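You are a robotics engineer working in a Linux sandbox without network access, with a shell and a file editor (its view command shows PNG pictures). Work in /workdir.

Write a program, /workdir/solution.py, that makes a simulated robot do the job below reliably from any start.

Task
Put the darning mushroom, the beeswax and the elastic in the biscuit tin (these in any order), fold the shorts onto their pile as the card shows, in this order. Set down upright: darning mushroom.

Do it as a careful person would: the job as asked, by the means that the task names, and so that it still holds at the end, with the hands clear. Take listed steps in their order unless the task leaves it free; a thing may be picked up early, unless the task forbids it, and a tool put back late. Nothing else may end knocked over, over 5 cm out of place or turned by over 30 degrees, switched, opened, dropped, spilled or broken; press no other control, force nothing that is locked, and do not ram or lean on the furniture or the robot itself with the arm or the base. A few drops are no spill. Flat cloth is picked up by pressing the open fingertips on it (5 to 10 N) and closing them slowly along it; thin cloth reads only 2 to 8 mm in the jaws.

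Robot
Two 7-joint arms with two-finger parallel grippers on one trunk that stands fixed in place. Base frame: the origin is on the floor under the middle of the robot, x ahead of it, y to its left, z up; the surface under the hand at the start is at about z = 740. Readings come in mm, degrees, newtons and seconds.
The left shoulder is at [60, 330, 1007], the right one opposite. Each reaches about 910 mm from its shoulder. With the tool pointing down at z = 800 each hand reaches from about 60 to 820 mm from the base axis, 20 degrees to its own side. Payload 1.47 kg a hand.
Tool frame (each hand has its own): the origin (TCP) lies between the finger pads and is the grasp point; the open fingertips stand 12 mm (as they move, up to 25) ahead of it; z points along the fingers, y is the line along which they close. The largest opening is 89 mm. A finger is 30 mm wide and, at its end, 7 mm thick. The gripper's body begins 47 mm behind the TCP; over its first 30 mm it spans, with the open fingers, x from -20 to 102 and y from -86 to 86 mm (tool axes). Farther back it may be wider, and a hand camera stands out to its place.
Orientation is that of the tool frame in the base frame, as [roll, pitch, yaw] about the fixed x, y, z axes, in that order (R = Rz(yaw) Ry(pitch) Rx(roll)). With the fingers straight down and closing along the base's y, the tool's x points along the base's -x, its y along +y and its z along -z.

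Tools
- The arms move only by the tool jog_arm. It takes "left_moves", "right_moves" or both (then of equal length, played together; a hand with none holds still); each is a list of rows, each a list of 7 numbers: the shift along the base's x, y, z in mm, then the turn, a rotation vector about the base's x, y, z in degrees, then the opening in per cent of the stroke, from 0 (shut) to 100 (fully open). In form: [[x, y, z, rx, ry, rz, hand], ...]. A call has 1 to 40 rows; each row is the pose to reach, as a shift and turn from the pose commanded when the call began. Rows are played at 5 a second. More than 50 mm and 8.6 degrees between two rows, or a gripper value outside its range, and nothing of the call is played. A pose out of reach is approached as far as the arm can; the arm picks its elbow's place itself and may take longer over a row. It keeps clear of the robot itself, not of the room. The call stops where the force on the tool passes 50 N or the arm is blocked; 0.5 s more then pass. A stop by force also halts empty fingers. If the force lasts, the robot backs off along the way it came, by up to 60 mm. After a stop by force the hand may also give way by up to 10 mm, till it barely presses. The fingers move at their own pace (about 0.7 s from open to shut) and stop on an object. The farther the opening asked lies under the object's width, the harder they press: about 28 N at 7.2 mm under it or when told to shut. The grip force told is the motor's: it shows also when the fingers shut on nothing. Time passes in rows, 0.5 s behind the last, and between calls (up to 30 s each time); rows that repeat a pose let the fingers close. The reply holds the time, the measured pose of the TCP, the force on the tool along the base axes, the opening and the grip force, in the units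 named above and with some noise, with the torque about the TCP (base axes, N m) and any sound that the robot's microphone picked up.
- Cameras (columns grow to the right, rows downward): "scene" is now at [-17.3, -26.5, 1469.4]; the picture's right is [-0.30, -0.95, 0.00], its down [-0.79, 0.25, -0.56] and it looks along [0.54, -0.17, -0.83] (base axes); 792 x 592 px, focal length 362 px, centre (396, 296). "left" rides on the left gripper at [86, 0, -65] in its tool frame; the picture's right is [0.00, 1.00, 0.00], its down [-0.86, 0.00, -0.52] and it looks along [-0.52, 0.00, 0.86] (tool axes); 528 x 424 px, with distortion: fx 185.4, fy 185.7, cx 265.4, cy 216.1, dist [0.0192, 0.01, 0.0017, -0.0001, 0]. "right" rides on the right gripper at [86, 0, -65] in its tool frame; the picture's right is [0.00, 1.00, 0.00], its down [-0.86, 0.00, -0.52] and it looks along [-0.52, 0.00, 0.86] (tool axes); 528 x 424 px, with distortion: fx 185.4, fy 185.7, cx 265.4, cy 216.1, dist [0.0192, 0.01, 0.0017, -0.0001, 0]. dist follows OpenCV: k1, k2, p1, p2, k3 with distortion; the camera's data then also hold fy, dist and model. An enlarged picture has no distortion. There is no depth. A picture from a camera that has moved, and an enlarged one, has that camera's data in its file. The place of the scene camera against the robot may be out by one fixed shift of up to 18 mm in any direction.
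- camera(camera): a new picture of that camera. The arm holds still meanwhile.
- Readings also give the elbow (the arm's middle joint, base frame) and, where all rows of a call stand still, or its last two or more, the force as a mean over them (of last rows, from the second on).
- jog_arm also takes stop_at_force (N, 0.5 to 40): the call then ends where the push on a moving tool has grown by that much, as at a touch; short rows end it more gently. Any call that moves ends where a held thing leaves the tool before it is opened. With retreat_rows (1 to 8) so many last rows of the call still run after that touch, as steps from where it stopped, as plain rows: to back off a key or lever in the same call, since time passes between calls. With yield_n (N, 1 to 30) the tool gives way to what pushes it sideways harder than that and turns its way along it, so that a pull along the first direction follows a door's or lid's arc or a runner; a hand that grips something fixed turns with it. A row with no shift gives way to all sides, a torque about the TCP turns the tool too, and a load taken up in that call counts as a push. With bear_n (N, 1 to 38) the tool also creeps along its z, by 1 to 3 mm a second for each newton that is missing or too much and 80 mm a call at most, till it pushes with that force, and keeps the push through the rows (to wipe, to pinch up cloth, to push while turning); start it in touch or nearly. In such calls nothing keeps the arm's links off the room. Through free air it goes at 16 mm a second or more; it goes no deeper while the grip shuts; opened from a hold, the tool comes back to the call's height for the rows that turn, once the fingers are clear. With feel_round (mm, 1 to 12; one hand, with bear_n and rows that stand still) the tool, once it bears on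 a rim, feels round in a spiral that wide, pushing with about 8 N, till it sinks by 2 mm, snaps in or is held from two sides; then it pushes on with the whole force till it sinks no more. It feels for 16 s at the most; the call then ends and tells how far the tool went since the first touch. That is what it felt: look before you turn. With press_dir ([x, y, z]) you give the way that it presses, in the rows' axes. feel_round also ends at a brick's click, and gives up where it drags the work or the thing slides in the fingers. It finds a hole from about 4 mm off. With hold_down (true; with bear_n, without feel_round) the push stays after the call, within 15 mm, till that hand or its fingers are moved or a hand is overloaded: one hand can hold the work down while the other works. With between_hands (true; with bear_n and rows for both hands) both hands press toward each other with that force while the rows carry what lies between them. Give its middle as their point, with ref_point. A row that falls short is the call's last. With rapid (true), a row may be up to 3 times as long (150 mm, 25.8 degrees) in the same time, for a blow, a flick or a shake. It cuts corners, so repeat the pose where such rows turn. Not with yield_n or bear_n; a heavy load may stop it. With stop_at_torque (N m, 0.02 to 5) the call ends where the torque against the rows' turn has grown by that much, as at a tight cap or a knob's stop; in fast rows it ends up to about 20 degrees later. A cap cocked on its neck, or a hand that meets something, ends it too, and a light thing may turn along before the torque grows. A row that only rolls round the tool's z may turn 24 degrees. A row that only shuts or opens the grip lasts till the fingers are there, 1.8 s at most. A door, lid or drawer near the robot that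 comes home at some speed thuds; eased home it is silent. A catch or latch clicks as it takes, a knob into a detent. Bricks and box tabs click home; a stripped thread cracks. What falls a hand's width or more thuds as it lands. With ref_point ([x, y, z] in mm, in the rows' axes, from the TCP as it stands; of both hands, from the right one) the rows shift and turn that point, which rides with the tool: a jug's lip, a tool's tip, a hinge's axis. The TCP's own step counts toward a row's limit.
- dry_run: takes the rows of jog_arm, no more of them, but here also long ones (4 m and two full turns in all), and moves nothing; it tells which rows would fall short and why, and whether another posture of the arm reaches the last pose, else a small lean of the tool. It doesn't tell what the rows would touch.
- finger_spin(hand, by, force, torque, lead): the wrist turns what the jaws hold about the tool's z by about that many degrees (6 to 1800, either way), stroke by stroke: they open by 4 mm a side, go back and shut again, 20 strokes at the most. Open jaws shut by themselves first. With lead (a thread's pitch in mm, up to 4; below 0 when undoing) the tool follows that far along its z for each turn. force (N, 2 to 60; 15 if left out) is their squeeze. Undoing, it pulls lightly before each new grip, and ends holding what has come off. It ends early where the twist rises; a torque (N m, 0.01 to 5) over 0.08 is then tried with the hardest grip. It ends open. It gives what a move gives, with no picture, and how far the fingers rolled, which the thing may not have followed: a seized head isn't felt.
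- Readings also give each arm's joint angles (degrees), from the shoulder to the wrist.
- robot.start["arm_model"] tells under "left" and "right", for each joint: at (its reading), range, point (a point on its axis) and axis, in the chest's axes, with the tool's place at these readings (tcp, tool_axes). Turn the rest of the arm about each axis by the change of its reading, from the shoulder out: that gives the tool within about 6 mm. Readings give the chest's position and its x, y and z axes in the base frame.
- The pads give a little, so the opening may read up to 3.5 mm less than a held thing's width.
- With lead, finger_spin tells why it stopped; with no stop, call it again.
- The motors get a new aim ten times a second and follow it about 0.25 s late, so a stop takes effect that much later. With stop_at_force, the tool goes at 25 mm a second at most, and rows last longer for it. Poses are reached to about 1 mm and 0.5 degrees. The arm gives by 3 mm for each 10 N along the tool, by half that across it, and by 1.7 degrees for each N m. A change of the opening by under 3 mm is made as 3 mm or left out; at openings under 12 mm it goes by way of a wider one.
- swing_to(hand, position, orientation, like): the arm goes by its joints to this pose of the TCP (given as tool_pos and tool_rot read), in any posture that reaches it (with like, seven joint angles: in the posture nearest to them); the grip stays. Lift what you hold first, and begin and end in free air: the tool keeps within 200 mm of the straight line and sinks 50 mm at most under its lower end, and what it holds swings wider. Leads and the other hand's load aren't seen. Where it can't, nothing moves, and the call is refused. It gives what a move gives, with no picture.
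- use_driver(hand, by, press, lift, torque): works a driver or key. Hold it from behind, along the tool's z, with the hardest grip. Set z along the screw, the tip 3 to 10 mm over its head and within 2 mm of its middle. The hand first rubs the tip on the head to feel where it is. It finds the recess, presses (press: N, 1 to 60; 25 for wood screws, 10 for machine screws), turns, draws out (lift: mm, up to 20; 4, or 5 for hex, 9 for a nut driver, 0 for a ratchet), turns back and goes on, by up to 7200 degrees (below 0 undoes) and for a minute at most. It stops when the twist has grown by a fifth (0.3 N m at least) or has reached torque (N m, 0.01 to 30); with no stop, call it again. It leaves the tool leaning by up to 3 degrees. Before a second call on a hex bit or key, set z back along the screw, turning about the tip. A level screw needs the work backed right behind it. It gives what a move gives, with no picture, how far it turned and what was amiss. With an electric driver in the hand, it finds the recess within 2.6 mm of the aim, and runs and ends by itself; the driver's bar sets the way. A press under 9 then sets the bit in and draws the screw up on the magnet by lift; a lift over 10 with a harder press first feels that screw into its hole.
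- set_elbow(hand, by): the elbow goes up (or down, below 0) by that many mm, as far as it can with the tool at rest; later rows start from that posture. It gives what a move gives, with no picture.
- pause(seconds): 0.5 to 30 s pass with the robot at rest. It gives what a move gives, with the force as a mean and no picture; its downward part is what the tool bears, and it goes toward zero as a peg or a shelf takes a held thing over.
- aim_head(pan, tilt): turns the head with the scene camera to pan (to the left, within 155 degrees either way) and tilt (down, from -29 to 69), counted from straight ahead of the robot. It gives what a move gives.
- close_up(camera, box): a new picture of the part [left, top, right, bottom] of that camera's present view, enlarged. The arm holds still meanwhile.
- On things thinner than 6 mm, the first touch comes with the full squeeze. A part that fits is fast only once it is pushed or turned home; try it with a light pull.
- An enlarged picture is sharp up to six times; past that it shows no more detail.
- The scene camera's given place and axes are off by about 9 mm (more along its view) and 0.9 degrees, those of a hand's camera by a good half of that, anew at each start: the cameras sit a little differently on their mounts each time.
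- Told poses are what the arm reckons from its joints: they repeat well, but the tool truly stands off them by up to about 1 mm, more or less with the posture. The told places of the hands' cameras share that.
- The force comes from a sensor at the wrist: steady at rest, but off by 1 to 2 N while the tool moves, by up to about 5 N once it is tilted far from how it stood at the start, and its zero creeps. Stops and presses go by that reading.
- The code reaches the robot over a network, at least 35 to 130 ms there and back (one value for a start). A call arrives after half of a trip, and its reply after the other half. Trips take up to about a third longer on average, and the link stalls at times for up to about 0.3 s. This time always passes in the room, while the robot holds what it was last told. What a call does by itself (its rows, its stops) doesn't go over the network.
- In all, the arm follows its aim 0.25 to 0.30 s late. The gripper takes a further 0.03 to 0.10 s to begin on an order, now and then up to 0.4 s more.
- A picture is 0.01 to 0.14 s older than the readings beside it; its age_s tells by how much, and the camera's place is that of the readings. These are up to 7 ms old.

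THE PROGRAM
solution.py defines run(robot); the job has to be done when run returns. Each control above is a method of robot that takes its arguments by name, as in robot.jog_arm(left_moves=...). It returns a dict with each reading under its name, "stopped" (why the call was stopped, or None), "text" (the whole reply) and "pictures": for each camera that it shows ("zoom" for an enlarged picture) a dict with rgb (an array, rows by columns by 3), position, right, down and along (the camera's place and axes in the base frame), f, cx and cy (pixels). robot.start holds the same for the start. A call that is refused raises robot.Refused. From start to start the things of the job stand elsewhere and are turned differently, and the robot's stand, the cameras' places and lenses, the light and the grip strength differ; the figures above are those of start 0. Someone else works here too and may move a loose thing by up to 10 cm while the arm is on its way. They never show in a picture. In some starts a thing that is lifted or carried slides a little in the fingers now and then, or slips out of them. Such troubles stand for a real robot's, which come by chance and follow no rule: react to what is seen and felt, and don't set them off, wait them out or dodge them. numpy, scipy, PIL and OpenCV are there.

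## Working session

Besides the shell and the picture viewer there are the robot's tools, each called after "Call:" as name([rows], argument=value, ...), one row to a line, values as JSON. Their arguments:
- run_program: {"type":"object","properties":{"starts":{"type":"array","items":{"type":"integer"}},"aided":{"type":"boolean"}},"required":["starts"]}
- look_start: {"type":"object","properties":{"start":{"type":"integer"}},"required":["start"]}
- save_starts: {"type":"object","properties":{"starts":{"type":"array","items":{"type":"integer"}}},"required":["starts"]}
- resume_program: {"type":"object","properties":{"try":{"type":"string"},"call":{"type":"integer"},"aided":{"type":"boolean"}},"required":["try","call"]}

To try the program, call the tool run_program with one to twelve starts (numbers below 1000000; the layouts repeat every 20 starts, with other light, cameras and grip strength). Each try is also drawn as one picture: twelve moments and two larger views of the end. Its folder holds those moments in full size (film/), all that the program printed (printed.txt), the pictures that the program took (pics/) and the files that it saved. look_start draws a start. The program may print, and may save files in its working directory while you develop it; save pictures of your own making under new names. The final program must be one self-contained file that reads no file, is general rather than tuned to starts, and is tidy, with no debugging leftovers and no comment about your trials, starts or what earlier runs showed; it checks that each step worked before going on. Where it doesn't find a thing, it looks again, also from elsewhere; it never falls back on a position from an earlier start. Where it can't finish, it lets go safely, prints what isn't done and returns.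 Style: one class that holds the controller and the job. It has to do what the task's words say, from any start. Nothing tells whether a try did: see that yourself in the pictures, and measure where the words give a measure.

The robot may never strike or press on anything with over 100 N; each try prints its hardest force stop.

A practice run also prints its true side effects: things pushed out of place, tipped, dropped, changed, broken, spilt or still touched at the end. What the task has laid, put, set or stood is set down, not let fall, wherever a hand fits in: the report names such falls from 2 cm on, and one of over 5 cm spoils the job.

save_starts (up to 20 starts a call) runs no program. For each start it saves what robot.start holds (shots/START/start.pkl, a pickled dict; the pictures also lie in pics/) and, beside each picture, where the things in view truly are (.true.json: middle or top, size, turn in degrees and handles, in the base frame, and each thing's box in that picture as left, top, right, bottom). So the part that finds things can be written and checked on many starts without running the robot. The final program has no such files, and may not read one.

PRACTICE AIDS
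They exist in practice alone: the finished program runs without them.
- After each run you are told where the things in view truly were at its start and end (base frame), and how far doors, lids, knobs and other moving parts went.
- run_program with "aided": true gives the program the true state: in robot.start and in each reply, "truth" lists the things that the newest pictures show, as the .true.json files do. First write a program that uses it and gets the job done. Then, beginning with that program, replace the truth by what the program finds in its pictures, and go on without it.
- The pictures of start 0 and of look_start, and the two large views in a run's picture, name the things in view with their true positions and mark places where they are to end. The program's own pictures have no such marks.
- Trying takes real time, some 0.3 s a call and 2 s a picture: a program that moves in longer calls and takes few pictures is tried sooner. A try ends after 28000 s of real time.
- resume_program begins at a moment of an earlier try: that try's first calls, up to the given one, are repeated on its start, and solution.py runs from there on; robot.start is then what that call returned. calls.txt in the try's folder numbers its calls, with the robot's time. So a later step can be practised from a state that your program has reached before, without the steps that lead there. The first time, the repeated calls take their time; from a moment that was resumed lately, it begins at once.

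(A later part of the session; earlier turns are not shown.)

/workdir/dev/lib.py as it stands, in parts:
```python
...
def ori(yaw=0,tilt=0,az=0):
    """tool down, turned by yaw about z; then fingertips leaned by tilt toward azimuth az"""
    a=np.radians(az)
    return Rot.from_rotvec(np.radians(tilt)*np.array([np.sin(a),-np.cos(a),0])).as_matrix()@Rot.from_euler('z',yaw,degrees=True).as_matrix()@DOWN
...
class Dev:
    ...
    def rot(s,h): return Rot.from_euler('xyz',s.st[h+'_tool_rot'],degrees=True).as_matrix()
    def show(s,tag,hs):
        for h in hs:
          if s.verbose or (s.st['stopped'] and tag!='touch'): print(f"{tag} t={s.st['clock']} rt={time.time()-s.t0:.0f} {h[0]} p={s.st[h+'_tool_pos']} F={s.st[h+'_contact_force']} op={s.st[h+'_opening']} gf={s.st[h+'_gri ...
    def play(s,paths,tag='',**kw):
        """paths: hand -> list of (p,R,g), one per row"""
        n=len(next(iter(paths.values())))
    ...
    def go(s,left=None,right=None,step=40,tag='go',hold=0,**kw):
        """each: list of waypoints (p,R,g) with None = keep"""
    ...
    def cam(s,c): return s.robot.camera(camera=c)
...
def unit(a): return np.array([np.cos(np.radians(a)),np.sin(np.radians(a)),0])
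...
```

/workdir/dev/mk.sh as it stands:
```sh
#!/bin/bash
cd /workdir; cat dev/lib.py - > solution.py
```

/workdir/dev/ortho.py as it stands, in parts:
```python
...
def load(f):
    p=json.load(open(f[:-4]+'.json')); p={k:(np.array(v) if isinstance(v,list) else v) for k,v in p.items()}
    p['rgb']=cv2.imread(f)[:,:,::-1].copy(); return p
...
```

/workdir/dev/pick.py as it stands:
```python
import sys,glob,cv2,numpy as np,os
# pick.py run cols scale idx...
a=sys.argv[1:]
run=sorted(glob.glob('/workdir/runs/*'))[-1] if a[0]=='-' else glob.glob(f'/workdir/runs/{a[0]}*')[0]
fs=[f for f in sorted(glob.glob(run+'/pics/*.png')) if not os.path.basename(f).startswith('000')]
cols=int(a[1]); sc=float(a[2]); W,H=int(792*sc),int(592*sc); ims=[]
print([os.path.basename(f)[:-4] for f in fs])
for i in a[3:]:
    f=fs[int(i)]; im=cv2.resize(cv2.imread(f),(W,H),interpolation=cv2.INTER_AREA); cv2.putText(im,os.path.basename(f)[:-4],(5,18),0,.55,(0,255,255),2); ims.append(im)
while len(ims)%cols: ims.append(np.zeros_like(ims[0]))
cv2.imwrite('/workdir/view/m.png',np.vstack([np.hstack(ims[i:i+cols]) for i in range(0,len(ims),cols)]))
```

View /workdir/view/o.png

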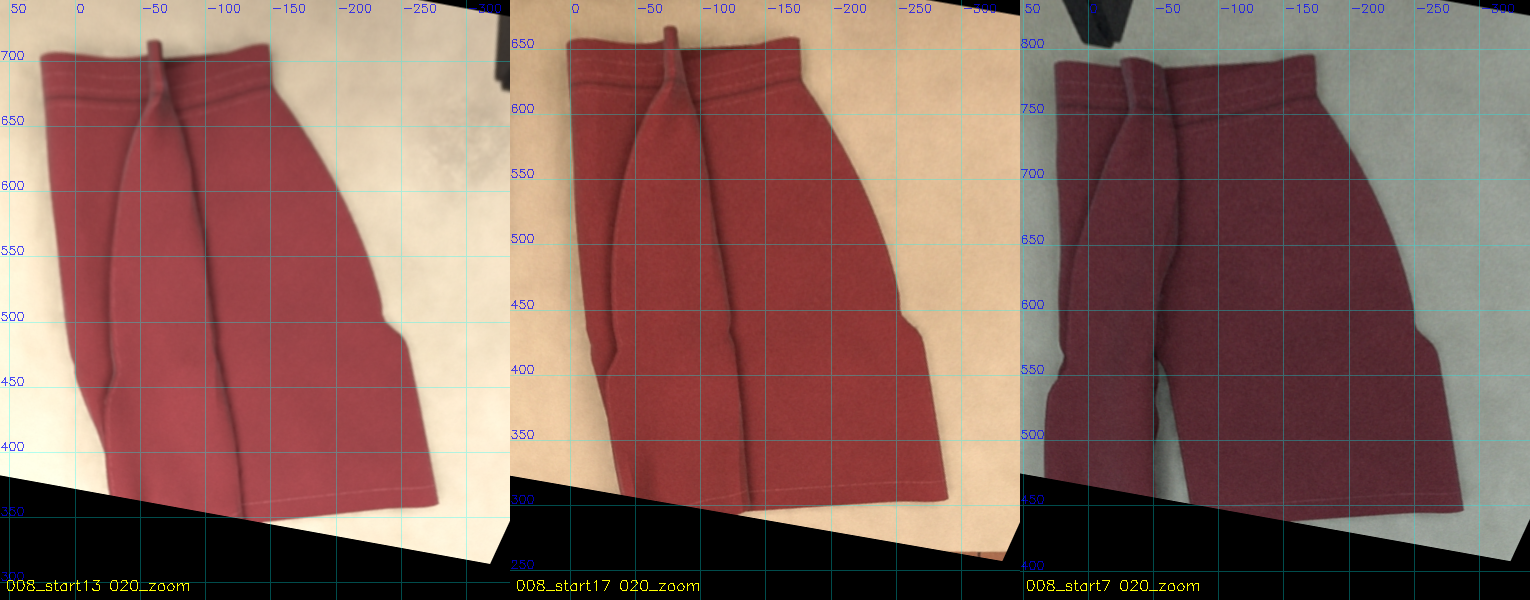

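```bash
cd /workdir; cat runs/008_start7/printed.txt; cat runs/008_start7/calls.txt; cat dev/f1.py - <<'E' | dev/mk.sh
def run(robot):
    d=Dev(robot); print(robot.start['text'])
    o=np.array([427.,-48.2,0]); yaw=4.4; U,V=unit(yaw),unit(yaw+90)
    def at(o,U,V,a,u,r0,rz,R):
        a=np.radians(a); return (o+u*U+r0*np.cos(a)*V+(744+rz*np.sin(a))*Z-23*R[:,2],R)
    L=[];R=[]; RW=ori(yaw,33,yaw)
    for a in (105,120):
        L.append(at(o,U,V,a,30,222,223,ori(yaw,15*(a-90)/90,-90))); R.append(at(o,U,V,a,342,133,128,RW))
    print(d.go(left=L,right=R,step=20)['text'])
    d.cam('scene')
E
```

```text
apex t=21.3 c=[613, -78, 792] top=980 [[428, -11, 971], [447, -287, 746], [800, -168, 749], [784, -21, 865]] neck [792, -22, 742] 3.0 3.3
[427.01137    -48.18960353   0.        ] 4.44520655871836
down t=23.0 c=[613, -80, 792] top=980 [[427, -11, 970], [447, -287, 746], [800, -168, 749], [784, -26, 864]] neck [792, -22, 742] 3.0 3.3
top t=29.3 c=[612, -77, 748] top=788 [[415, 23, 765], [447, -287, 746], [801, -169, 747], [776, -32, 782]] neck [793, -22, 742] 31.4 88.8
1 0.1 s camera
2 3.6 s jog_arm
3 4.6 s jog_arm
4 6.0 s jog_arm
5 7.4 s jog_arm
6 16.9 s jog_arm
7 21.3 s jog_arm
8 21.4 s close_up
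9 23.0 s jog_arm
10 23.1 s camera
11 23.2 s camera
12 25.7 s jog_arm
13 27.4 s jog_arm
14 29.3 s jog_arm
15 29.4 s camera
16 29.5 s close_up
```

Call:
resume_program(try="008_start7", call=8, aided=true)

```text
start 7: the program ran to its end; ended at 23 s after 2 calls; force stops 0; side effects: school shorts is still touched; picture: runs/009_start7/film.png
truly, at the start (base frame, mm): darning mushroom middle [559.0, 373.0, 768.0], turned -109.0 degrees; biscuit tin top [695.0, 205.0, 744.0], turned -90.0 degrees; beeswax middle [507.0, 201.0, 750.0], turned 89.0 degrees; elastic middle [544.0, 119.0, 753.0], turned -4.0 degrees; red shorts middle [659.0, -180.0, 743.0], its own corners (two of the hem, then the upper outer ends) [[478.0, 60.0, 748.0], [478.0, -420.0, 748.0], [842.0, -328.0, 748.0], [841.0, -36.0, 752.0]], the middle of its top edge [842.0, -180.0, 742.0], 100% lying open; biscuit tin middle [695.0, 205.0, 757.0], turned -90.0 degrees
truly, at the end (base frame, mm): darning mushroom middle [559.0, 373.0, 768.0], turned -109.0 degrees; biscuit tin top [695.0, 205.0, 744.0], turned -90.0 degrees; beeswax middle [507.0, 201.0, 750.0], turned 89.0 degrees; elastic middle [544.0, 119.0, 753.0], turned -4.0 degrees; red shorts middle [613.0, -80.0, 792.0], its own corners (two of the hem, then the upper outer ends) [[427.0, -11.0, 970.0], [447.0, -287.0, 746.0], [800.0, -168.0, 749.0], [784.0, -26.0, 865.0]], the middle of its top edge [792.0, -22.0, 742.0], 59% lying open; biscuit tin middle [695.0, 205.0, 757.0], turned -90.0 degrees; card middle [991.0, -242.0, 873.0], turned -97.0 degrees
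2.40 times; it has an f, cx and cy of its own
clock: 23.0
left_tool_pos: [456.1, -13.2, 988.7]
left_tool_rot: [179.7, -0.1, 179.8]
left_contact_force: [1.3, -0.2, -0.9]
left_ft_torque: [0.0, -0.03, 0.01]
left_opening: 3.0
left_gripper_force: 6.4
left_joint angles: [-90.7, -92.6, 52.4, 94.5, 89.4, 127.8, 175.3]
left_elbow: [105.0, 36.0, 1026.1]
left hand out of reach, approached as far as the arm can: row 1 (row 1: joint 7 at its end (1 is at the shoulder); short by 18.0 mm and 1.0 degrees)
right_tool_pos: [756.4, -32.0, 884.0]
right_tool_rot: [-179.9, 31.1, -179.2]
right_contact_force: [-1.2, 0.3, -0.2]
right_ft_torque: [-0.03, 0.03, -0.01]
right_opening: 3.3
right_gripper_force: 27.8
right_joint angles: [29.1, 44.7, -5.4, 77.1, -17.8, 31.1, -141.5]
right_elbow: [275.0, -215.9, 1177.9]
left joints allow a turn about the tool's z of: [170.0, 0.0]
right joints allow a turn about the tool's z of: [80.0, -50.0]
chest position: [-0.1, 0.0, 1006.9]
chest axes: [[1.0, 0.0, 0.0], [0.0, 1.0, 0.0], [0.0, 0.0, 1.0]]
head pan, tilt: [0.2, 50.2]
```

```bash
cd /workdir; python3 -c "
import pickle,numpy as np
for i in range(20):
    s=pickle.load(open(f'shots/{i}/start.pkl','rb'))
    print(i,[int(x) for x in s['left_joint angles']],[int(x) for x in s['right_joint angles']],s['left_tool_rot'],s['right_tool_rot'],s['head pan, tilt'],round(s['pictures']['scene']['f']),s['pictures']['scene']['position'],round(s['pictures']['left']['f']),s['chest position'])
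"
```

```text
0 [60, -21, -21, 117, -7, 82, -138] [105, -30, -85, 108, -31, 75, -151] [180.0, 0.0, 180.0] [-179.8, 0.2, -179.8] [-17.3, 55.7] 362 [ -17.3  -26.5 1469.4] 185 [-0.1, 0.0, 1007.0]
1 [72, -24, -55, 121, -20, 74, -154] [10, 7, 22, 105, -3, 67, -145] [180.0, 0.0, 180.0] [-180.0, 0.0, -180.0] [0.8, 53.2] 377 [-9.6000e+00  1.3000e+00  1.4733e+03] 185 [-0.1, -0.2, 1007.1]
2 [15, 0, 4, 116, 0, 64, -159] [81, -26, -49, 123, -20, 75, -139] [179.9, 0.0, -180.0] [179.9, 0.1, 179.8] [-7.7, 52.0] 363 [  -8.8  -12.7 1475.3] 185 [0.1, -0.0, 1007.1]
3 [35, -28, -16, 126, -7, 80, -158] [-21, 27, 47, 88, -20, 73, -151] [180.0, -0.1, 179.8] [179.9, -0.1, -179.9] [-8.2, 58.1] 403 [ -17.8  -12.1 1465.7] 185 [-0.0, 0.0, 1006.9]
4 [68, -30, -43, 121, -21, 81, -148] [81, -26, -50, 124, -20, 74, -139] [180.0, 0.0, -180.0] [180.0, 0.0, 180.0] [-6.6, 51.5] 360 [  -7.9  -10.8 1476. ] 185 [-0.2, 0.1, 1007.0]
5 [36, -25, -15, 123, -6, 80, -157] [42, -8, -13, 113, -2, 74, -150] [-180.0, 0.0, -180.0] [180.0, 0.0, 180.0] [-3.5, 51.2] 334 [  -7.    -5.8 1476.5] 185 [0.1, 0.0, 1007.1]
6 [66, -33, -50, 125, -25, 77, -153] [27, 2, 7, 108, 0, 68, -144] [-180.0, 0.0, 180.0] [-179.9, 0.1, 179.9] [-0.4, 52.6] 378 [-8.7000e+00 -7.0000e-01  1.4743e+03] 185 [-0.1, 0.0, 1007.1]
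7 [-62, -24, 52, 125, 20, 71, 160] [29, -3, 1, 117, 0, 65, -149] [180.0, 0.0, -180.0] [180.0, 0.0, -180.0] [0.2, 50.2] 409 [-5.5000e+00  4.0000e-01  1.4782e+03] 185 [-0.1, 0.0, 1006.9]
8 [61, -24, -22, 119, -9, 83, -138] [81, -31, -47, 122, -23, 81, -138] [180.0, 0.0, 179.9] [-179.9, 0.1, -179.9] [-12.7, 54.8] 411 [ -14.2  -19.8 1470.7] 185 [-0.2, 0.0, 1007.2]
9 [39, -15, -14, 116, -3, 78, -153] [82, -21, -51, 123, -18, 71, -140] [180.0, 0.1, 179.9] [-179.9, 0.0, 179.8] [-5.9, 50.9] 300 [  -7.    -9.9 1477. ] 185 [-0.1, -0.1, 1007.0]
10 [39, -15, -13, 114, -3, 80, -153] [97, -40, -57, 112, -32, 91, -133] [-179.9, 0.0, -179.9] [-180.0, 0.0, -179.9] [-19.7, 54.2] 347 [ -16.4  -30.6 1471.6] 185 [0.1, -0.1, 1007.1]
11 [36, -25, -16, 126, -7, 77, -156] [85, -23, -49, 113, -17, 82, -139] [179.9, 0.0, 180.0] [-180.0, 0.0, 179.9] [-3.9, 51.4] 356 [  -7.3   -6.4 1476.3] 185 [-0.1, -0.2, 1006.7]
12 [31, -6, -2, 115, 0, 70, -150] [111, -40, -88, 103, -41, 81, -148] [-180.0, 0.0, -180.0] [179.9, 0.0, 179.9] [-9.8, 56.7] 336 [ -16.1  -14.9 1467.7] 185 [0.1, 0.1, 1006.9]
13 [64, -32, -53, 124, -25, 77, -157] [25, 4, 11, 102, -1, 72, -142] [180.0, 0.0, -180.0] [-180.0, 0.0, 180.0] [7.0, 54.4] 319 [ -12.    11.  1471.5] 185 [-0.0, -0.1, 1006.9]
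14 [76, -20, -66, 121, -20, 68, -160] [41, -7, -13, 122, -1, 65, -150] [-179.9, 0.0, -180.0] [179.9, -0.1, 179.9] [-4.6, 51.7] 332 [  -7.8   -7.6 1475.7] 185 [0.2, 0.1, 1007.1]
15 [64, -35, -47, 120, -25, 86, -154] [29, -1, 3, 105, 0, 75, -146] [-180.0, -0.1, 179.9] [-180.0, 0.0, 180.0] [-4.7, 54.4] 334 [ -11.7   -7.4 1471.3] 185 [-0.1, -0.0, 1007.0]
16 [38, -15, -14, 126, -4, 68, -153] [82, -23, -49, 120, -18, 75, -140] [-180.0, 0.0, -180.0] [180.0, 0.0, 180.0] [-3.9, 52.1] 306 [  -8.3   -6.3 1475. ] 185 [0.4, -0.2, 1007.0]
17 [53, -31, -41, 126, -20, 79, -159] [28, 0, 5, 110, 0, 69, -146] [-179.9, 0.0, -180.0] [-180.0, 0.0, 179.9] [-4.3, 54.8] 397 [ -12.2   -6.6 1470.7] 185 [0.1, -0.1, 1007.0]
18 [41, -8, -12, 111, -1, 77, -150] [75, -41, -41, 121, -26, 90, -138] [180.0, 0.0, -180.0] [-180.0, 0.1, 179.7] [-11.8, 51.5] 345 [  -9.2  -19.3 1476.1] 185 [-0.0, 0.1, 1006.8]
19 [93, -57, -52, 114, -43, 104, -134] [30, -5, 0, 109, 0, 76, -149] [-179.9, 0.1, 180.0] [-179.9, 0.0, -180.0] [-3.7, 53.7] 403 [ -10.5   -5.9 1472.4] 185 [0.2, -0.0, 1007.1]
```

```bash
cd /workdir; python3 - <<'E'
s=open('dev/lib.py').read()
s=s.replace("""    def show(s,tag,hs):
""","""    def show(s,tag,hs):
        for l in s.st['text'].split('\\n'):
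            if 'reach' in l or 'sound' in l or 'heard' in l: print('!!',tag,l[:230],s.st['left_joint angles'],s.st['right_joint angles'])
""")
open('dev/lib.py','w').write(s)
E
cat dev/f1.py - <<'E' | dev/mk.sh
def run(robot):
    d=Dev(robot)
    o=np.array([331.8,-49.1,0]); yaw=6.3; U,V=unit(yaw),unit(yaw+90)
    def at(o,U,V,a,u,r0,rz,R):
        a=np.radians(a); return (o+u*U+r0*np.cos(a)*V+(744+rz*np.sin(a))*Z-23*R[:,2],R)
    L=[];R=[]; RW=ori(yaw,13,yaw)
    for a in (105,120,135):
        L.append(at(o,U,V,a,30,222,223,ori(yaw,15*(a-90)/90,-90))); R.append(at(o,U,V,a,342,133,128,RW))
    print(d.go(left=L,right=R,step=20)['text'])
    d.cam('scene')
E
```

```text
(no output)
```

Call:
resume_program(try="008_start13", call=8)

```text
start 13: the program ran to its end; ended at 22 s after 2 calls; force stops 0; side effects: school shorts is still touched; picture: runs/010_start13/film.png
truly, at the start (base frame, mm): darning mushroom middle [368.0, 395.0, 768.0], turned 82.0 degrees; biscuit tin top [595.0, 255.0, 744.0], turned -90.0 degrees; beeswax middle [451.0, 305.0, 750.0], turned 122.0 degrees; elastic middle [339.0, 233.0, 753.0], turned 135.0 degrees; red shorts middle [559.0, -130.0, 743.0], its own corners (two of the hem, then the upper outer ends) [[378.0, 110.0, 748.0], [378.0, -370.0, 748.0], [742.0, -278.0, 748.0], [741.0, 15.0, 752.0]], the middle of its top edge [742.0, -130.0, 742.0], 100% lying open; biscuit tin middle [595.0, 255.0, 757.0], turned -90.0 degrees
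truly, at the end (base frame, mm): darning mushroom middle [368.0, 395.0, 768.0], turned 82.0 degrees; biscuit tin top [595.0, 255.0, 744.0], turned -90.0 degrees; beeswax middle [451.0, 305.0, 750.0], turned 122.0 degrees; elastic middle [339.0, 233.0, 753.0], turned 135.0 degrees; red shorts middle [521.0, -101.0, 790.0], its own corners (two of the hem, then the upper outer ends) [[340.0, -107.0, 959.0], [360.0, -287.0, 746.0], [708.0, -157.0, 747.0], [695.0, -54.0, 866.0]], the middle of its top edge [694.0, -11.0, 743.0], 54% lying open; card middle [880.0, -24.0, 873.0], turned -89.0 degrees; biscuit tin middle [595.0, 255.0, 757.0], turned -90.0 degrees
!! go left hand out of reach, approached as far as the arm can: row 5 (row 5: the arm would meet the other arm; short by 15.0 mm and 1.0 degrees) [91.2, 12.9, -41.1, 102.6, 11.5, 66.0, -127.5] [16.8, 34.8, 10.8, 86.5, -14.1, 47.4, -152.8]
clock: 22.3
left_tool_pos: [368.9, -105.0, 981.8]
left_tool_rot: [-177.2, -0.6, -174.0]
left_contact_force: [0.4, 0.0, -0.8]
left_ft_torque: [0.04, -0.03, -0.01]
left_opening: 2.3
left_gripper_force: 28.0
left_joint angles: [91.2, 12.9, -41.1, 102.6, 11.5, 66.0, -127.5]
left_elbow: [92.0, 225.0, 1284.2]
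left hand out of reach, approached as far as the arm can: row 5 (row 5: the arm would meet the other arm; short by 15.0 mm and 1.0 degrees)
right_tool_pos: [671.5, -56.5, 885.8]
right_tool_rot: [180.0, 13.3, -173.6]
right_contact_force: [-0.5, 0.0, -0.3]
right_ft_torque: [0.01, 0.0, -0.03]
right_opening: 3.1
right_gripper_force: 27.8
right_joint angles: [16.8, 34.8, 10.8, 86.5, -14.1, 47.4, -152.8]
right_elbow: [258.0, -259.9, 1218.1]
left joints allow a turn about the tool's z of: [50.0, -330.0]
right joints allow a turn about the tool's z of: [20.0, -30.0]
chest position: [-0.0, -0.1, 1006.9]
chest axes: [[1.0, 0.0, 0.0], [0.0, 1.0, 0.0], [0.0, 0.0, 1.0]]
head pan, tilt: [7.0, 54.4]
```

```bash
cd /workdir; python3 dev/pick.py - 1 0.9 -1
```

```text
['011_zoom', '014_scene']
```

View /workdir/view/m.png

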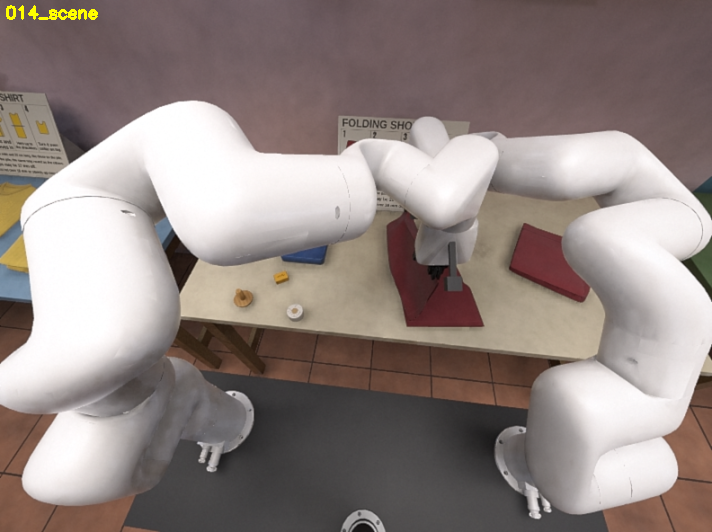

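```bash
cd /workdir; mkdir -p src; cat > src/00_head.py <<'E'
"""Put the mending things in the biscuit tin, then fold the shorts onto their pile."""
import cv2
import numpy as np
from scipy.optimize import least_squares, minimize
from scipy.spatial.transform import Rotation


class Job:
    """Controller and job. Lengths are mm and angles degrees, in the base frame.

    A hand's pose is [x, y, z, yaw, lean_x, lean_y]: the tool points down, is turned by yaw,
    and its fingertips lean toward (lean_x, lean_y) by that vector's length.
    A frame on the table is [x, y, yaw]; on the shorts its origin is the middle of the hem
    line, u runs to the waistband and v to their left.
    """

    class Failed(Exception):
        """A step that could not be done."""

    SIDE = {"left": 1, "right": -1}
    SHOULDER = {"left": np.array([60.0, 330.0, 1007.0]), "right": np.array([60.0, -330.0, 1007.0])}
    REST = {"left": (310, 470, 1010, 60, 0, 0), "right": (310, -600, 1010, -75, 0, 0)}
    DOWN = np.diag([-1.0, 1.0, -1.0])
    STROKE = 88.8
    TIP = 23.0                      # nearly shut fingertips ahead of the TCP
    TABLE = 740.0
    MAP_ORIGIN = np.array([150.0, -1100.0])     # top views: one pixel a mm, columns along x
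    MAP_SIZE = (900, 1750)

    def __init__(self, robot):
        self.robot = robot
        self.state = robot.start
        self.grip = {hand: 100.0 for hand in self.SIDE}
        self.head_view = robot.start["pictures"]["scene"]
        self.lens = dict(robot.start["pictures"])
        self.mount = {}
        for hand in self.SIDE:
            picture, axes = self.lens[hand], self.tool_axes(hand)
            self.mount[hand] = (axes.T @ (picture["position"] - self.tcp(hand)),
                                axes.T @ self.picture_axes(picture))
        self.camera_error = {camera: np.zeros(6) for camera in self.lens}
        self.undone = []

E
cat > src/10_motion.py <<'E'
    # ------------------------------------------------------------------ geometry

    @staticmethod
    def heading(angle):
        return np.array([np.cos(np.radians(angle)), np.sin(np.radians(angle))])

    @staticmethod
    def bearing(vector):
        return np.degrees(np.arctan2(vector[1], vector[0]))

    @classmethod
    def to_base(cls, frame, points):
        axes = np.array([cls.heading(frame[2]), cls.heading(frame[2] + 90)])
        return np.asarray(frame[:2], float) + np.asarray(points, float) @ axes

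    @classmethod
    def to_frame(cls, frame, points):
        axes = np.array([cls.heading(frame[2]), cls.heading(frame[2] + 90)])
        return (np.asarray(points, float) - np.asarray(frame[:2], float)) @ axes.T

    @classmethod
    def axes_of(cls, pose):
        lean = Rotation.from_rotvec([pose[5], -pose[4], 0], degrees=True)
        return (lean * Rotation.from_euler("z", pose[3], degrees=True)).as_matrix() @ cls.DOWN

    @classmethod
    def tip_pose(cls, xy, z, yaw, lean=(0, 0)):
        """The pose that puts the fingertips, rather than the TCP, at the given place."""
        pose = np.array([*xy, z, yaw, *lean], float)
        pose[:3] -= cls.TIP * cls.axes_of(pose)[:, 2]
        return pose

    @staticmethod
    def at_height(pose, z):
        return np.array([pose[0], pose[1], z, *pose[3:]], float)

    def azimuth(self, hand, point):
        return self.bearing(np.asarray(point[:2], float) - self.SHOULDER[hand][:2])

    def wrist_yaw(self, hand, point, yaw, period=180):
        """The equivalent of yaw that keeps the last joint clear of its end at that point."""
        side, azimuth = self.SIDE[hand], self.azimuth(hand, point)
        return azimuth + side * (20 + (side * (yaw - azimuth) - 20) % period)

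    def reach_left(self, hand, pose):
        """How much farther the arm could stretch at this pose."""
        along = self.axes_of(pose)[:, 2]
        to_flange = np.asarray(pose[:3], float) - 247 * along - self.SHOULDER[hand]
        axial = to_flange @ along
        return 649 - np.hypot(axial, np.linalg.norm(to_flange - axial * along) - 76)

    def lean_to_reach(self, hand, pose, direction=None, spare=25):
        """The least lean toward direction (else away from the shoulder) that reaches the pose."""
        toward = self.heading(self.azimuth(hand, pose) if direction is None else direction)
        for angle in range(0, 46, 3):
            if self.reach_left(hand, [*pose[:4], *(angle * toward)]) >= spare:
                break
        return angle * toward

    # ------------------------------------------------------------------ motion

    def tcp(self, hand):
        return np.array(self.state[hand + "_tool_pos"], float)

    def tool_axes(self, hand):
        return Rotation.from_euler("xyz", self.state[hand + "_tool_rot"], degrees=True).as_matrix()

    def opening(self, hand):
        return self.state[hand + "_opening"]

    def pose(self, hand):
        place, axes = self.tcp(hand), self.tool_axes(hand)
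        along = axes[:, 2]
        lean = np.degrees(np.arccos(min(1.0, -along[2]))) * self.heading(self.bearing(along))
        yaw = self.bearing((self.axes_of([0, 0, 0, 0, *lean]) @ self.DOWN).T @ -axes[:, 0])
        near = self.azimuth(hand, place) + self.SIDE[hand] * (self.state[hand + "_joint angles"][6] + 180)
        return np.array([*place, near + (yaw - near + 180) % 360 - 180, *lean])

    def arrived(self, hand, pose):
        turn = Rotation.from_matrix(self.axes_of(pose) @ self.tool_axes(hand).T).magnitude()
        return np.linalg.norm(self.tcp(hand) - pose[:3]) < 5 and np.degrees(turn) < 4

    def rows(self, hand, poses, grips):
        place, axes = self.tcp(hand), self.tool_axes(hand)
        return [[*(pose[:3] - place).tolist(),
                 *Rotation.from_matrix(self.axes_of(pose) @ axes.T).as_rotvec(degrees=True).tolist(),
                 float(grip)] for pose, grip in zip(poses, grips)]

    def move(self, ways, step=40, **options):
        """Lead the hands together through {hand: poses}. Tells whether all of them arrived."""
        ways = {hand: np.vstack([self.pose(hand), way]) for hand, way in ways.items()}
        legs = np.max([np.maximum(np.linalg.norm(np.diff(way[:, :3], axis=0), axis=1) / step,
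                                  np.linalg.norm(np.diff(way[:, 3:], axis=0), axis=1) / 7.5)
                       for way in ways.values()], axis=0)
        knots = np.concatenate([[0], np.cumsum(np.maximum(1, np.ceil(legs)))])
        ticks = np.arange(1, knots[-1] + 1)
        paths = {hand: np.column_stack([np.interp(ticks, knots, column) for column in way.T])
                 for hand, way in ways.items()}
        first = 0
        while first < len(ticks):
            turns = np.max([np.linalg.norm(path[first:first + 40, 3:] - path[first, 3:], axis=1)
                            for path in paths.values()], axis=0)
            last = first + int(np.argmax(np.append(turns > 150, True)))
            self.state = self.robot.jog_arm(
                **{hand + "_moves": self.rows(hand, path[first:last], [self.grip[hand]] * 40)
                   for hand, path in paths.items()}, **options)
            if self.state["stopped"] or not all(self.arrived(hand, path[last - 1])
                                                for hand, path in paths.items()):
                return False
            first = last
        return True

    def go(self, hand, *poses, step=40):
        """Move one hand through free air. A stop that isn't by force is only a pause."""
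        if self.move({hand: poses}, step):
            return
        blocked = np.linalg.norm(self.state[hand + "_contact_force"]) > 15
        if blocked or not (self.state["stopped"] and self.move({hand: poses[-1:]}, step)):
            raise self.Failed(f"the {hand} hand did not get to {np.round(poses[-1][:3])}")

    def swing(self, hand, pose):
        """Go to a pose high over the table, with the elbow up and the wrist unwound."""
        side, azimuth = self.SIDE[hand], self.azimuth(hand, pose)
        posture = [-side * azimuth, 10, 0, 110, 0, 60, side * (pose[3] - azimuth) - 180]
        orientation = Rotation.from_matrix(self.axes_of(pose)).as_euler("xyz", degrees=True)
        try:
            self.state = self.robot.swing_to(hand=hand, position=[float(c) for c in pose[:3]],
                                             orientation=orientation.tolist(),
                                             like=[float(a) for a in posture])
        except self.robot.Refused:
            self.go(hand, np.array(pose, float))

    def rise(self, hand, z):
        pose = self.pose(hand)
        if pose[2] < z - 5:
            self.move({hand: [self.at_height(pose, z)]})
        if self.state["stopped"] and self.tcp(hand)[2] < z - 5:
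            self.move({hand: [self.at_height(pose, z)]})

    def rest(self, hand):
        if not self.arrived(hand, np.array(self.REST[hand], float)):
            self.rise(hand, self.TABLE + 200)
            self.swing(hand, self.REST[hand])

    def set_fingers(self, widths, rows=1, **options):
        """Open or shut the hands {hand: width} where they stand, evenly over so many rows."""
        moves = {}
        for hand, width in widths.items():
            target = float(np.clip(100 * width / self.STROKE, 0, 100))
            grips = np.linspace(self.grip[hand], target, rows + 1)[1:].tolist() + [target]
            moves[hand + "_moves"] = [[0.0] * 6 + [grip] for grip in grips]
            self.grip[hand] = target
        self.state = self.robot.jog_arm(**moves, **options)

    def touch_down(self, hand, z, force=3):
        """Lower the hand toward the height z until it touches. Tells whether it did."""
        self.move({hand: [self.at_height(self.pose(hand), z)]}, step=5, stop_at_force=force)
        return bool(self.state["stopped"])

E
cat > src/20_vision.py <<'E'
    # ------------------------------------------------------------------ cameras

    @staticmethod
    def picture_axes(picture):
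        return np.column_stack([picture["right"], picture["down"], picture["along"]])

    def projection(self, view, error=None):
        """The 3 x 4 matrix of an undistorted view, corrected by its camera's mounting error."""
        error = self.camera_error[view["camera"]] if error is None else error
        axes = self.picture_axes(view)
        place = view["position"] + axes @ error[:3]
        axes = axes @ Rotation.from_rotvec(error[3:], degrees=True).as_matrix()
        lens = np.array([[view["f"], 0, view["cx"] - 0.5], [0, view["f"], view["cy"] - 0.5], [0, 0, 1]])
        return lens @ np.column_stack([axes.T, -axes.T @ place])

    def project(self, view, points, error=None):
        matrix = self.projection(view, error)
        image = np.asarray(points, float) @ matrix[:, :3].T + matrix[:, 3]
        return image[..., :2] / np.maximum(image[..., 2:], 1e-3)

    def look(self, camera, xy, radius):
        """An enlarged view of the table round xy."""
        lens = dict(self.lens[camera], camera=camera)
        if camera in self.mount:
            axes = self.tool_axes(camera)
            lens["position"] = self.tcp(camera) + axes @ self.mount[camera][0]
            lens["right"], lens["down"], lens["along"] = (axes @ self.mount[camera][1]).T
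        rim = [[*(xy + radius * self.heading(angle)), z]
               for angle in range(0, 360, 20) for z in (self.TABLE, self.TABLE + 40)]
        pixels, size = self.project(lens, rim), np.array(lens["rgb"].shape[1::-1])
        low = np.clip(pixels.min(axis=0), 0, size - 40)
        high = np.clip(pixels.max(axis=0), low + 40, size)
        reply = self.robot.close_up(camera=camera, box=[int(edge) for edge in (*low, *high)])
        view = dict(reply["pictures"]["zoom"], camera=camera)
        self.balance(view, xy, radius)
        return view

    def look_from_above(self, hand, xy, radius, height, yaw=None, back=0.25):
        """Bring the hand's camera over xy, as near as the arm allows, and look."""
        yaw = self.wrist_yaw(hand, xy, self.azimuth(hand, xy) + self.SIDE[hand] * 30 if yaw is None else yaw, 360)
        camera = np.append(xy - back * height * self.heading(yaw), self.TABLE + height)
        pose = np.array([0, 0, 0, yaw, 0, 0], float)
        pose[:3] = camera - self.axes_of(pose) @ self.mount[hand][0]
        while self.reach_left(hand, pose) < 25:
            pose[:2] -= 10 * self.heading(self.azimuth(hand, pose))
        pose[3] = self.wrist_yaw(hand, pose, yaw + 0.0, 360) if False else yaw
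        self.rise(hand, min(pose[2], self.TABLE + 170))
        self.swing(hand, pose)
        return self.look(hand, xy, radius)

    def top_view(self, view, z, image=None):
        """The view as seen from straight above, true to scale at the height z."""
        matrix = self.projection(view)
        plane = np.column_stack([matrix[:, 0], matrix[:, 1], matrix @ [*self.MAP_ORIGIN, z, 1]])
        top = cv2.warpPerspective(view["colour"] if image is None else image, plane, self.MAP_SIZE,
                                  flags=cv2.INTER_LINEAR | cv2.WARP_INVERSE_MAP)
        depth = np.add.outer(plane[2, 1] * np.arange(self.MAP_SIZE[1]), plane[2, 0] * np.arange(self.MAP_SIZE[0]))
        top[depth + plane[2, 2] < 1] = 0
        return top

    def disc(self, xy, radius):
        mask = np.zeros(self.MAP_SIZE[::-1], np.uint8)
        cv2.circle(mask, [int(c) for c in xy - self.MAP_ORIGIN], int(radius), 1, -1)
        return mask > 0

    def balance(self, view, xy, radius):
        """Give the view its colours relative to the table top's, which becomes (1, 1, 1)."""
        rgb = cv2.GaussianBlur(np.asarray(view["rgb"], np.float32), (0, 0), 0.7)
        samples = self.top_view(view, self.TABLE, rgb)[self.disc(xy, radius)][::7]
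        samples = samples[samples[:, 1] > 0]
        if len(samples) < 100:
            samples = rgb.reshape(-1, 3)
        bright = samples[samples[:, 1] >= 0.7 * np.percentile(samples[:, 1], 90)]
        view["colour"] = rgb / np.maximum(np.median(bright, axis=0), 1)

    @staticmethod
    def redness(colour):
        """1 on the red cloth, 0 on the table."""
        red, green, blue = np.moveaxis(colour, -1, 0)
        level = np.clip(((red - green) / (red + green + 0.05) - 0.1) / 0.2, 0, 1)
        return level * (blue > 0.95 * green)

    def blobs(self, mask, least):
        """Outlines (base xy) of a top view mask's patches of at least that area, largest first."""
        mask = cv2.morphologyEx(mask.astype(np.uint8), cv2.MORPH_OPEN, np.ones((3, 3), np.uint8))
        contours = cv2.findContours(mask, cv2.RETR_EXTERNAL, cv2.CHAIN_APPROX_NONE)[0]
        contours = sorted((c for c in contours if cv2.contourArea(c) >= least), key=cv2.contourArea, reverse=True)
        return [(c[:, 0] + self.MAP_ORIGIN).astype(np.float32) for c in contours]

    @staticmethod
    def centroid(outline):
        moments = cv2.moments(np.asarray(outline, np.float32))
        return np.array([moments["m10"], moments["m01"]]) / moments["m00"]

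E
cat > src/x_survey.py <<'E'
    def survey(self):
        import pickle
        V=[]
        for hand in self.SIDE: self.rest(hand); self.dbg('rest',hand)
        v=self.look('scene',np.array([580.,-200.]),650); V.append(v)
        b=self.blobs(self.redness(self.top_view(v,745))>.5,60000)[0]; c=self.centroid(b); print(c)
        V.append(self.look('scene',c,330))
        hem=c-[110,0]
        for hand,s in self.SIDE.items():
            az=self.azimuth(hand,hem)
            V.append(self.look_from_above(hand,hem,290,360,az+s*40)); self.dbg('a',hand)
            V.append(self.look_from_above(hand,hem,290,270,az+s*150)); self.dbg('b',hand)
            if hand=='right':
                V.append(self.look_from_above(hand,c+[40,-400],190,300,None,0.1)); self.dbg('p',hand)
            else:
                V.append(self.look_from_above(hand,c+[-50,400],260,330,None,0.1)); self.dbg('p',hand)
            self.rest(hand)
        for v in V: v.pop('colour')
        pickle.dump((V,self.state.get('truth'),self.robot.start.get('truth')),open('views.pkl','wb'))
    def dbg(self,tag,hand):
        print(tag,hand,self.state['clock'],np.round(self.pose(hand)),[int(j) for j in self.state[hand+'_joint angles']],self.state['stopped'],file=self.log,flush=True)

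def run(robot):
    j=Job(robot); j.log=open('log.txt','w'); j.survey()
E
cat src/00_head.py src/10_motion.py src/20_vision.py src/x_survey.py > solution.py
```

```text
(no output)
```

Call:
run_program(starts=[7,0,22,43,112,210], aided=true)

```text
start 7: the program ran to its end; ended at 35 s after 18 calls; force stops 0; side effects: none; picture: runs/011_start7/film.png
truly, at the start (base frame, mm): darning mushroom middle [559.0, 373.0, 768.0], turned -109.0 degrees; biscuit tin top [695.0, 205.0, 744.0], turned -90.0 degrees; beeswax middle [507.0, 201.0, 750.0], turned 89.0 degrees; elastic middle [544.0, 119.0, 753.0], turned -4.0 degrees; red shorts middle [659.0, -180.0, 743.0], its own corners (two of the hem, then the upper outer ends) [[478.0, 60.0, 748.0], [478.0, -420.0, 748.0], [842.0, -328.0, 748.0], [841.0, -36.0, 752.0]], the middle of its top edge [842.0, -180.0, 742.0], 100% lying open; biscuit tin middle [695.0, 205.0, 757.0], turned -90.0 degrees
truly, at the end (base frame, mm): darning mushroom middle [559.0, 373.0, 768.0], turned -109.0 degrees; biscuit tin top [695.0, 205.0, 744.0], turned -90.0 degrees; beeswax middle [507.0, 201.0, 750.0], turned 89.0 degrees; elastic middle [544.0, 119.0, 753.0], turned -4.0 degrees; red shorts middle [659.0, -180.0, 743.0], its own corners (two of the hem, then the upper outer ends) [[478.0, 60.0, 748.0], [478.0, -420.0, 748.0], [842.0, -328.0, 748.0], [841.0, -36.0, 752.0]], the middle of its top edge [842.0, -180.0, 742.0], 100% lying open; folded red shorts middle [655.0, -581.0, 763.0], turned -87.0 degrees; folded red shorts middle [641.0, -595.0, 747.0], turned -90.0 degrees
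[ 636.03021419 -185.23200172]

start 0: the program ran to its end; ended at 29 s after 18 calls; force stops 0; side effects: none; picture: runs/011_start0/film.png
truly, at the start (base frame, mm): darning mushroom middle [369.0, 120.0, 768.0], turned 37.0 degrees; biscuit tin top [595.0, 55.0, 744.0], turned -90.0 degrees; beeswax middle [430.0, -31.0, 750.0], turned 159.0 degrees; elastic middle [362.0, 13.0, 753.0], turned 163.0 degrees; red shorts middle [559.0, -330.0, 743.0], its own corners (two of the hem, then the upper outer ends) [[378.0, -90.0, 748.0], [378.0, -570.0, 748.0], [742.0, -478.0, 748.0], [741.0, -186.0, 752.0]], the middle of its top edge [742.0, -330.0, 742.0], 100% lying open; card middle [868.0, -289.0, 873.0], turned -90.0 degrees; biscuit tin middle [595.0, 55.0, 757.0], turned -90.0 degrees
truly, at the end (base frame, mm): darning mushroom middle [369.0, 120.0, 768.0], turned 37.0 degrees; biscuit tin top [595.0, 55.0, 744.0], turned -90.0 degrees; beeswax middle [430.0, -31.0, 750.0], turned 159.0 degrees; elastic middle [362.0, 13.0, 753.0], turned 163.0 degrees; red shorts middle [559.0, -330.0, 743.0], its own corners (two of the hem, then the upper outer ends) [[378.0, -90.0, 748.0], [378.0, -570.0, 748.0], [742.0, -478.0, 748.0], [741.0, -186.0, 752.0]], the middle of its top edge [742.0, -330.0, 742.0], 100% lying open; folded red shorts middle [607.0, -729.0, 763.0], turned -99.0 degrees; folded red shorts middle [593.0, -729.0, 747.0], turned -101.0 degrees
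[ 552.0144648 -314.906852 ]

start 22: the program ran to its end; ended at 28 s after 18 calls; force stops 0; side effects: none; picture: runs/011_start22/film.png
truly, at the start (base frame, mm): darning mushroom middle [488.0, 239.0, 768.0], turned 158.0 degrees; biscuit tin top [695.0, 105.0, 744.0], turned -90.0 degrees; beeswax middle [434.0, -74.0, 750.0], turned -160.0 degrees; elastic middle [474.0, 158.0, 753.0], turned 10.0 degrees; red shorts middle [659.0, -280.0, 743.0], its own corners (two of the hem, then the upper outer ends) [[478.0, -40.0, 748.0], [478.0, -520.0, 748.0], [842.0, -428.0, 748.0], [841.0, -136.0, 752.0]], the middle of its top edge [842.0, -280.0, 742.0], 100% lying open; biscuit tin middle [695.0, 105.0, 757.0], turned -90.0 degrees
truly, at the end (base frame, mm): darning mushroom middle [488.0, 239.0, 768.0], turned 158.0 degrees; biscuit tin top [695.0, 105.0, 744.0], turned -90.0 degrees; beeswax middle [434.0, -74.0, 750.0], turned -160.0 degrees; elastic middle [474.0, 158.0, 753.0], turned 10.0 degrees; red shorts middle [659.0, -280.0, 743.0], its own corners (two of the hem, then the upper outer ends) [[478.0, -40.0, 748.0], [478.0, -520.0, 748.0], [842.0, -428.0, 748.0], [841.0, -136.0, 752.0]], the middle of its top edge [842.0, -280.0, 742.0], 100% lying open
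[ 662.44800227 -280.93319781]

start 43: the program ran to its end; ended at 29 s after 18 calls; force stops 0; side effects: none; picture: runs/011_start43/film.png
truly, at the start (base frame, mm): darning mushroom middle [308.0, 150.0, 768.0], turned 117.0 degrees; biscuit tin top [476.0, 252.0, 744.0], turned -118.0 degrees; beeswax middle [521.0, 90.0, 750.0], turned -172.0 degrees; elastic middle [309.0, 258.0, 753.0], turned 146.0 degrees; red shorts middle [509.0, -180.0, 743.0], its own corners (two of the hem, then the upper outer ends) [[328.0, 60.0, 748.0], [328.0, -420.0, 748.0], [692.0, -328.0, 748.0], [691.0, -36.0, 752.0]], the middle of its top edge [692.0, -180.0, 742.0], 100% lying open; biscuit tin middle [476.0, 252.0, 757.0], turned -118.0 degrees
truly, at the end (base frame, mm): darning mushroom middle [308.0, 150.0, 768.0], turned 117.0 degrees; biscuit tin top [476.0, 252.0, 744.0], turned -118.0 degrees; beeswax middle [521.0, 90.0, 750.0], turned -172.0 degrees; elastic middle [309.0, 258.0, 753.0], turned 146.0 degrees; red shorts middle [509.0, -180.0, 743.0], its own corners (two of the hem, then the upper outer ends) [[328.0, 60.0, 748.0], [328.0, -420.0, 748.0], [692.0, -328.0, 748.0], [691.0, -36.0, 752.0]], the middle of its top edge [692.0, -180.0, 742.0], 100% lying open; folded red shorts middle [521.0, -597.0, 763.0], turned -98.0 degrees; folded red shorts middle [507.0, -598.0, 747.0], turned -100.0 degrees; biscuit tin middle [476.0, 252.0, 757.0], turned -118.0 degrees
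[ 485.62025188 -187.90931392]

start 112: the program ran to its end; ended at 31 s after 18 calls; force stops 0; side effects: none; picture: runs/011_start112/film.png
truly, at the start (base frame, mm): darning mushroom middle [375.0, 107.0, 768.0], turned -42.0 degrees; biscuit tin top [545.0, 105.0, 744.0], turned -90.0 degrees; beeswax middle [301.0, -12.0, 750.0], turned -109.0 degrees; elastic middle [418.0, 204.0, 753.0], turned -129.0 degrees; red shorts middle [509.0, -280.0, 743.0], its own corners (two of the hem, then the upper outer ends) [[328.0, -40.0, 748.0], [328.0, -520.0, 748.0], [692.0, -428.0, 748.0], [691.0, -136.0, 752.0]], the middle of its top edge [692.0, -280.0, 742.0], 100% lying open; biscuit tin middle [545.0, 105.0, 757.0], turned -90.0 degrees
truly, at the end (base frame, mm): darning mushroom middle [375.0, 107.0, 768.0], turned -42.0 degrees; biscuit tin top [545.0, 105.0, 744.0], turned -90.0 degrees; beeswax middle [301.0, -12.0, 750.0], turned -109.0 degrees; elastic middle [418.0, 204.0, 753.0], turned -129.0 degrees; red shorts middle [509.0, -280.0, 743.0], its own corners (two of the hem, then the upper outer ends) [[328.0, -40.0, 748.0], [328.0, -520.0, 748.0], [692.0, -428.0, 748.0], [691.0, -136.0, 752.0]], the middle of its top edge [692.0, -280.0, 742.0], 100% lying open; folded red shorts middle [508.0, -667.0, 763.0], turned -92.0 degrees; folded red shorts middle [492.0, -675.0, 747.0], turned -94.0 degrees
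[ 503.37200495 -293.06464552]

start 210: the program ran to its end; ended at 28 s after 18 calls; force stops 0; side effects: none; picture: runs/011_start210/film.png
truly, at the start (base frame, mm): darning mushroom middle [455.0, 72.0, 768.0], turned 166.0 degrees; biscuit tin top [645.0, 55.0, 744.0], turned -90.0 degrees; beeswax middle [415.0, 178.0, 750.0], turned -81.0 degrees; elastic middle [482.0, -42.0, 753.0], turned -82.0 degrees; red shorts middle [609.0, -330.0, 743.0], its own corners (two of the hem, then the upper outer ends) [[428.0, -90.0, 748.0], [428.0, -570.0, 748.0], [792.0, -478.0, 748.0], [791.0, -186.0, 752.0]], the middle of its top edge [792.0, -330.0, 742.0], 100% lying open; biscuit tin middle [645.0, 55.0, 757.0], turned -90.0 degrees
truly, at the end (base frame, mm): darning mushroom middle [455.0, 72.0, 768.0], turned 166.0 degrees; biscuit tin top [645.0, 55.0, 744.0], turned -90.0 degrees; beeswax middle [415.0, 178.0, 750.0], turned -81.0 degrees; elastic middle [482.0, -42.0, 753.0], turned -82.0 degrees; red shorts middle [609.0, -330.0, 743.0], its own corners (two of the hem, then the upper outer ends) [[428.0, -90.0, 748.0], [428.0, -570.0, 748.0], [792.0, -478.0, 748.0], [791.0, -186.0, 752.0]], the middle of its top edge [792.0, -330.0, 742.0], 100% lying open; folded red shorts middle [624.0, -723.0, 763.0], turned -88.0 degrees; folded red shorts middle [610.0, -737.0, 747.0], turned -91.0 degrees
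[ 593.79838591 -314.73985835]
```

```bash
cd /workdir; ls runs/011_start7; cat runs/011_start7/log.txt; python3 dev/pick.py 011_start7 4 0.5 0 1 2 3 4 5 6 7
```

```text
calls.txt
film
film.png
log.txt
pics
printed.txt
solution.py
views.pkl
rest left 6.7 [ 310.  470. 1010.   60.    0.    0.] [-15, -39, -10, 143, -7, 75, -141] None
rest right 8.9 [ 310. -600. 1010.  -75.    0.    0.] [-30, -21, -14, 130, -5, 70, -147] None
a left 12.7 [ 482. -140. 1036.   -8.   -0.    0.] [41, 35, 11, 56, -6, 88, -136] None
b left 16.6 [ 516. -160.  946.  102.   -0.   -0.] [46, 44, 0, 56, 0, 79, -30] None
p left 19.9 [ 637.  230. 1006.   18.   -0.   -0.] [-10, 23, 26, 81, -10, 77, -146] None
a right 24.9 [ 524. -184. 1036.  -23.   -0.   -0.] [11, 1, 5, 104, 0, 74, -139] None
b right 28.8 [ 514. -199.  947. -133.   -0.   -0.] [11, 1, 4, 118, 0, 60, -30] None
p right 32.1 [ 657. -604.  978.  -53.   -0.    0.] [-39, 43, 27, 56, -18, 84, -143] None
['004_zoom', '005_zoom', '008_zoom', '010_zoom', '013_zoom', '016_zoom', '019_zoom', '022_zoom']
```

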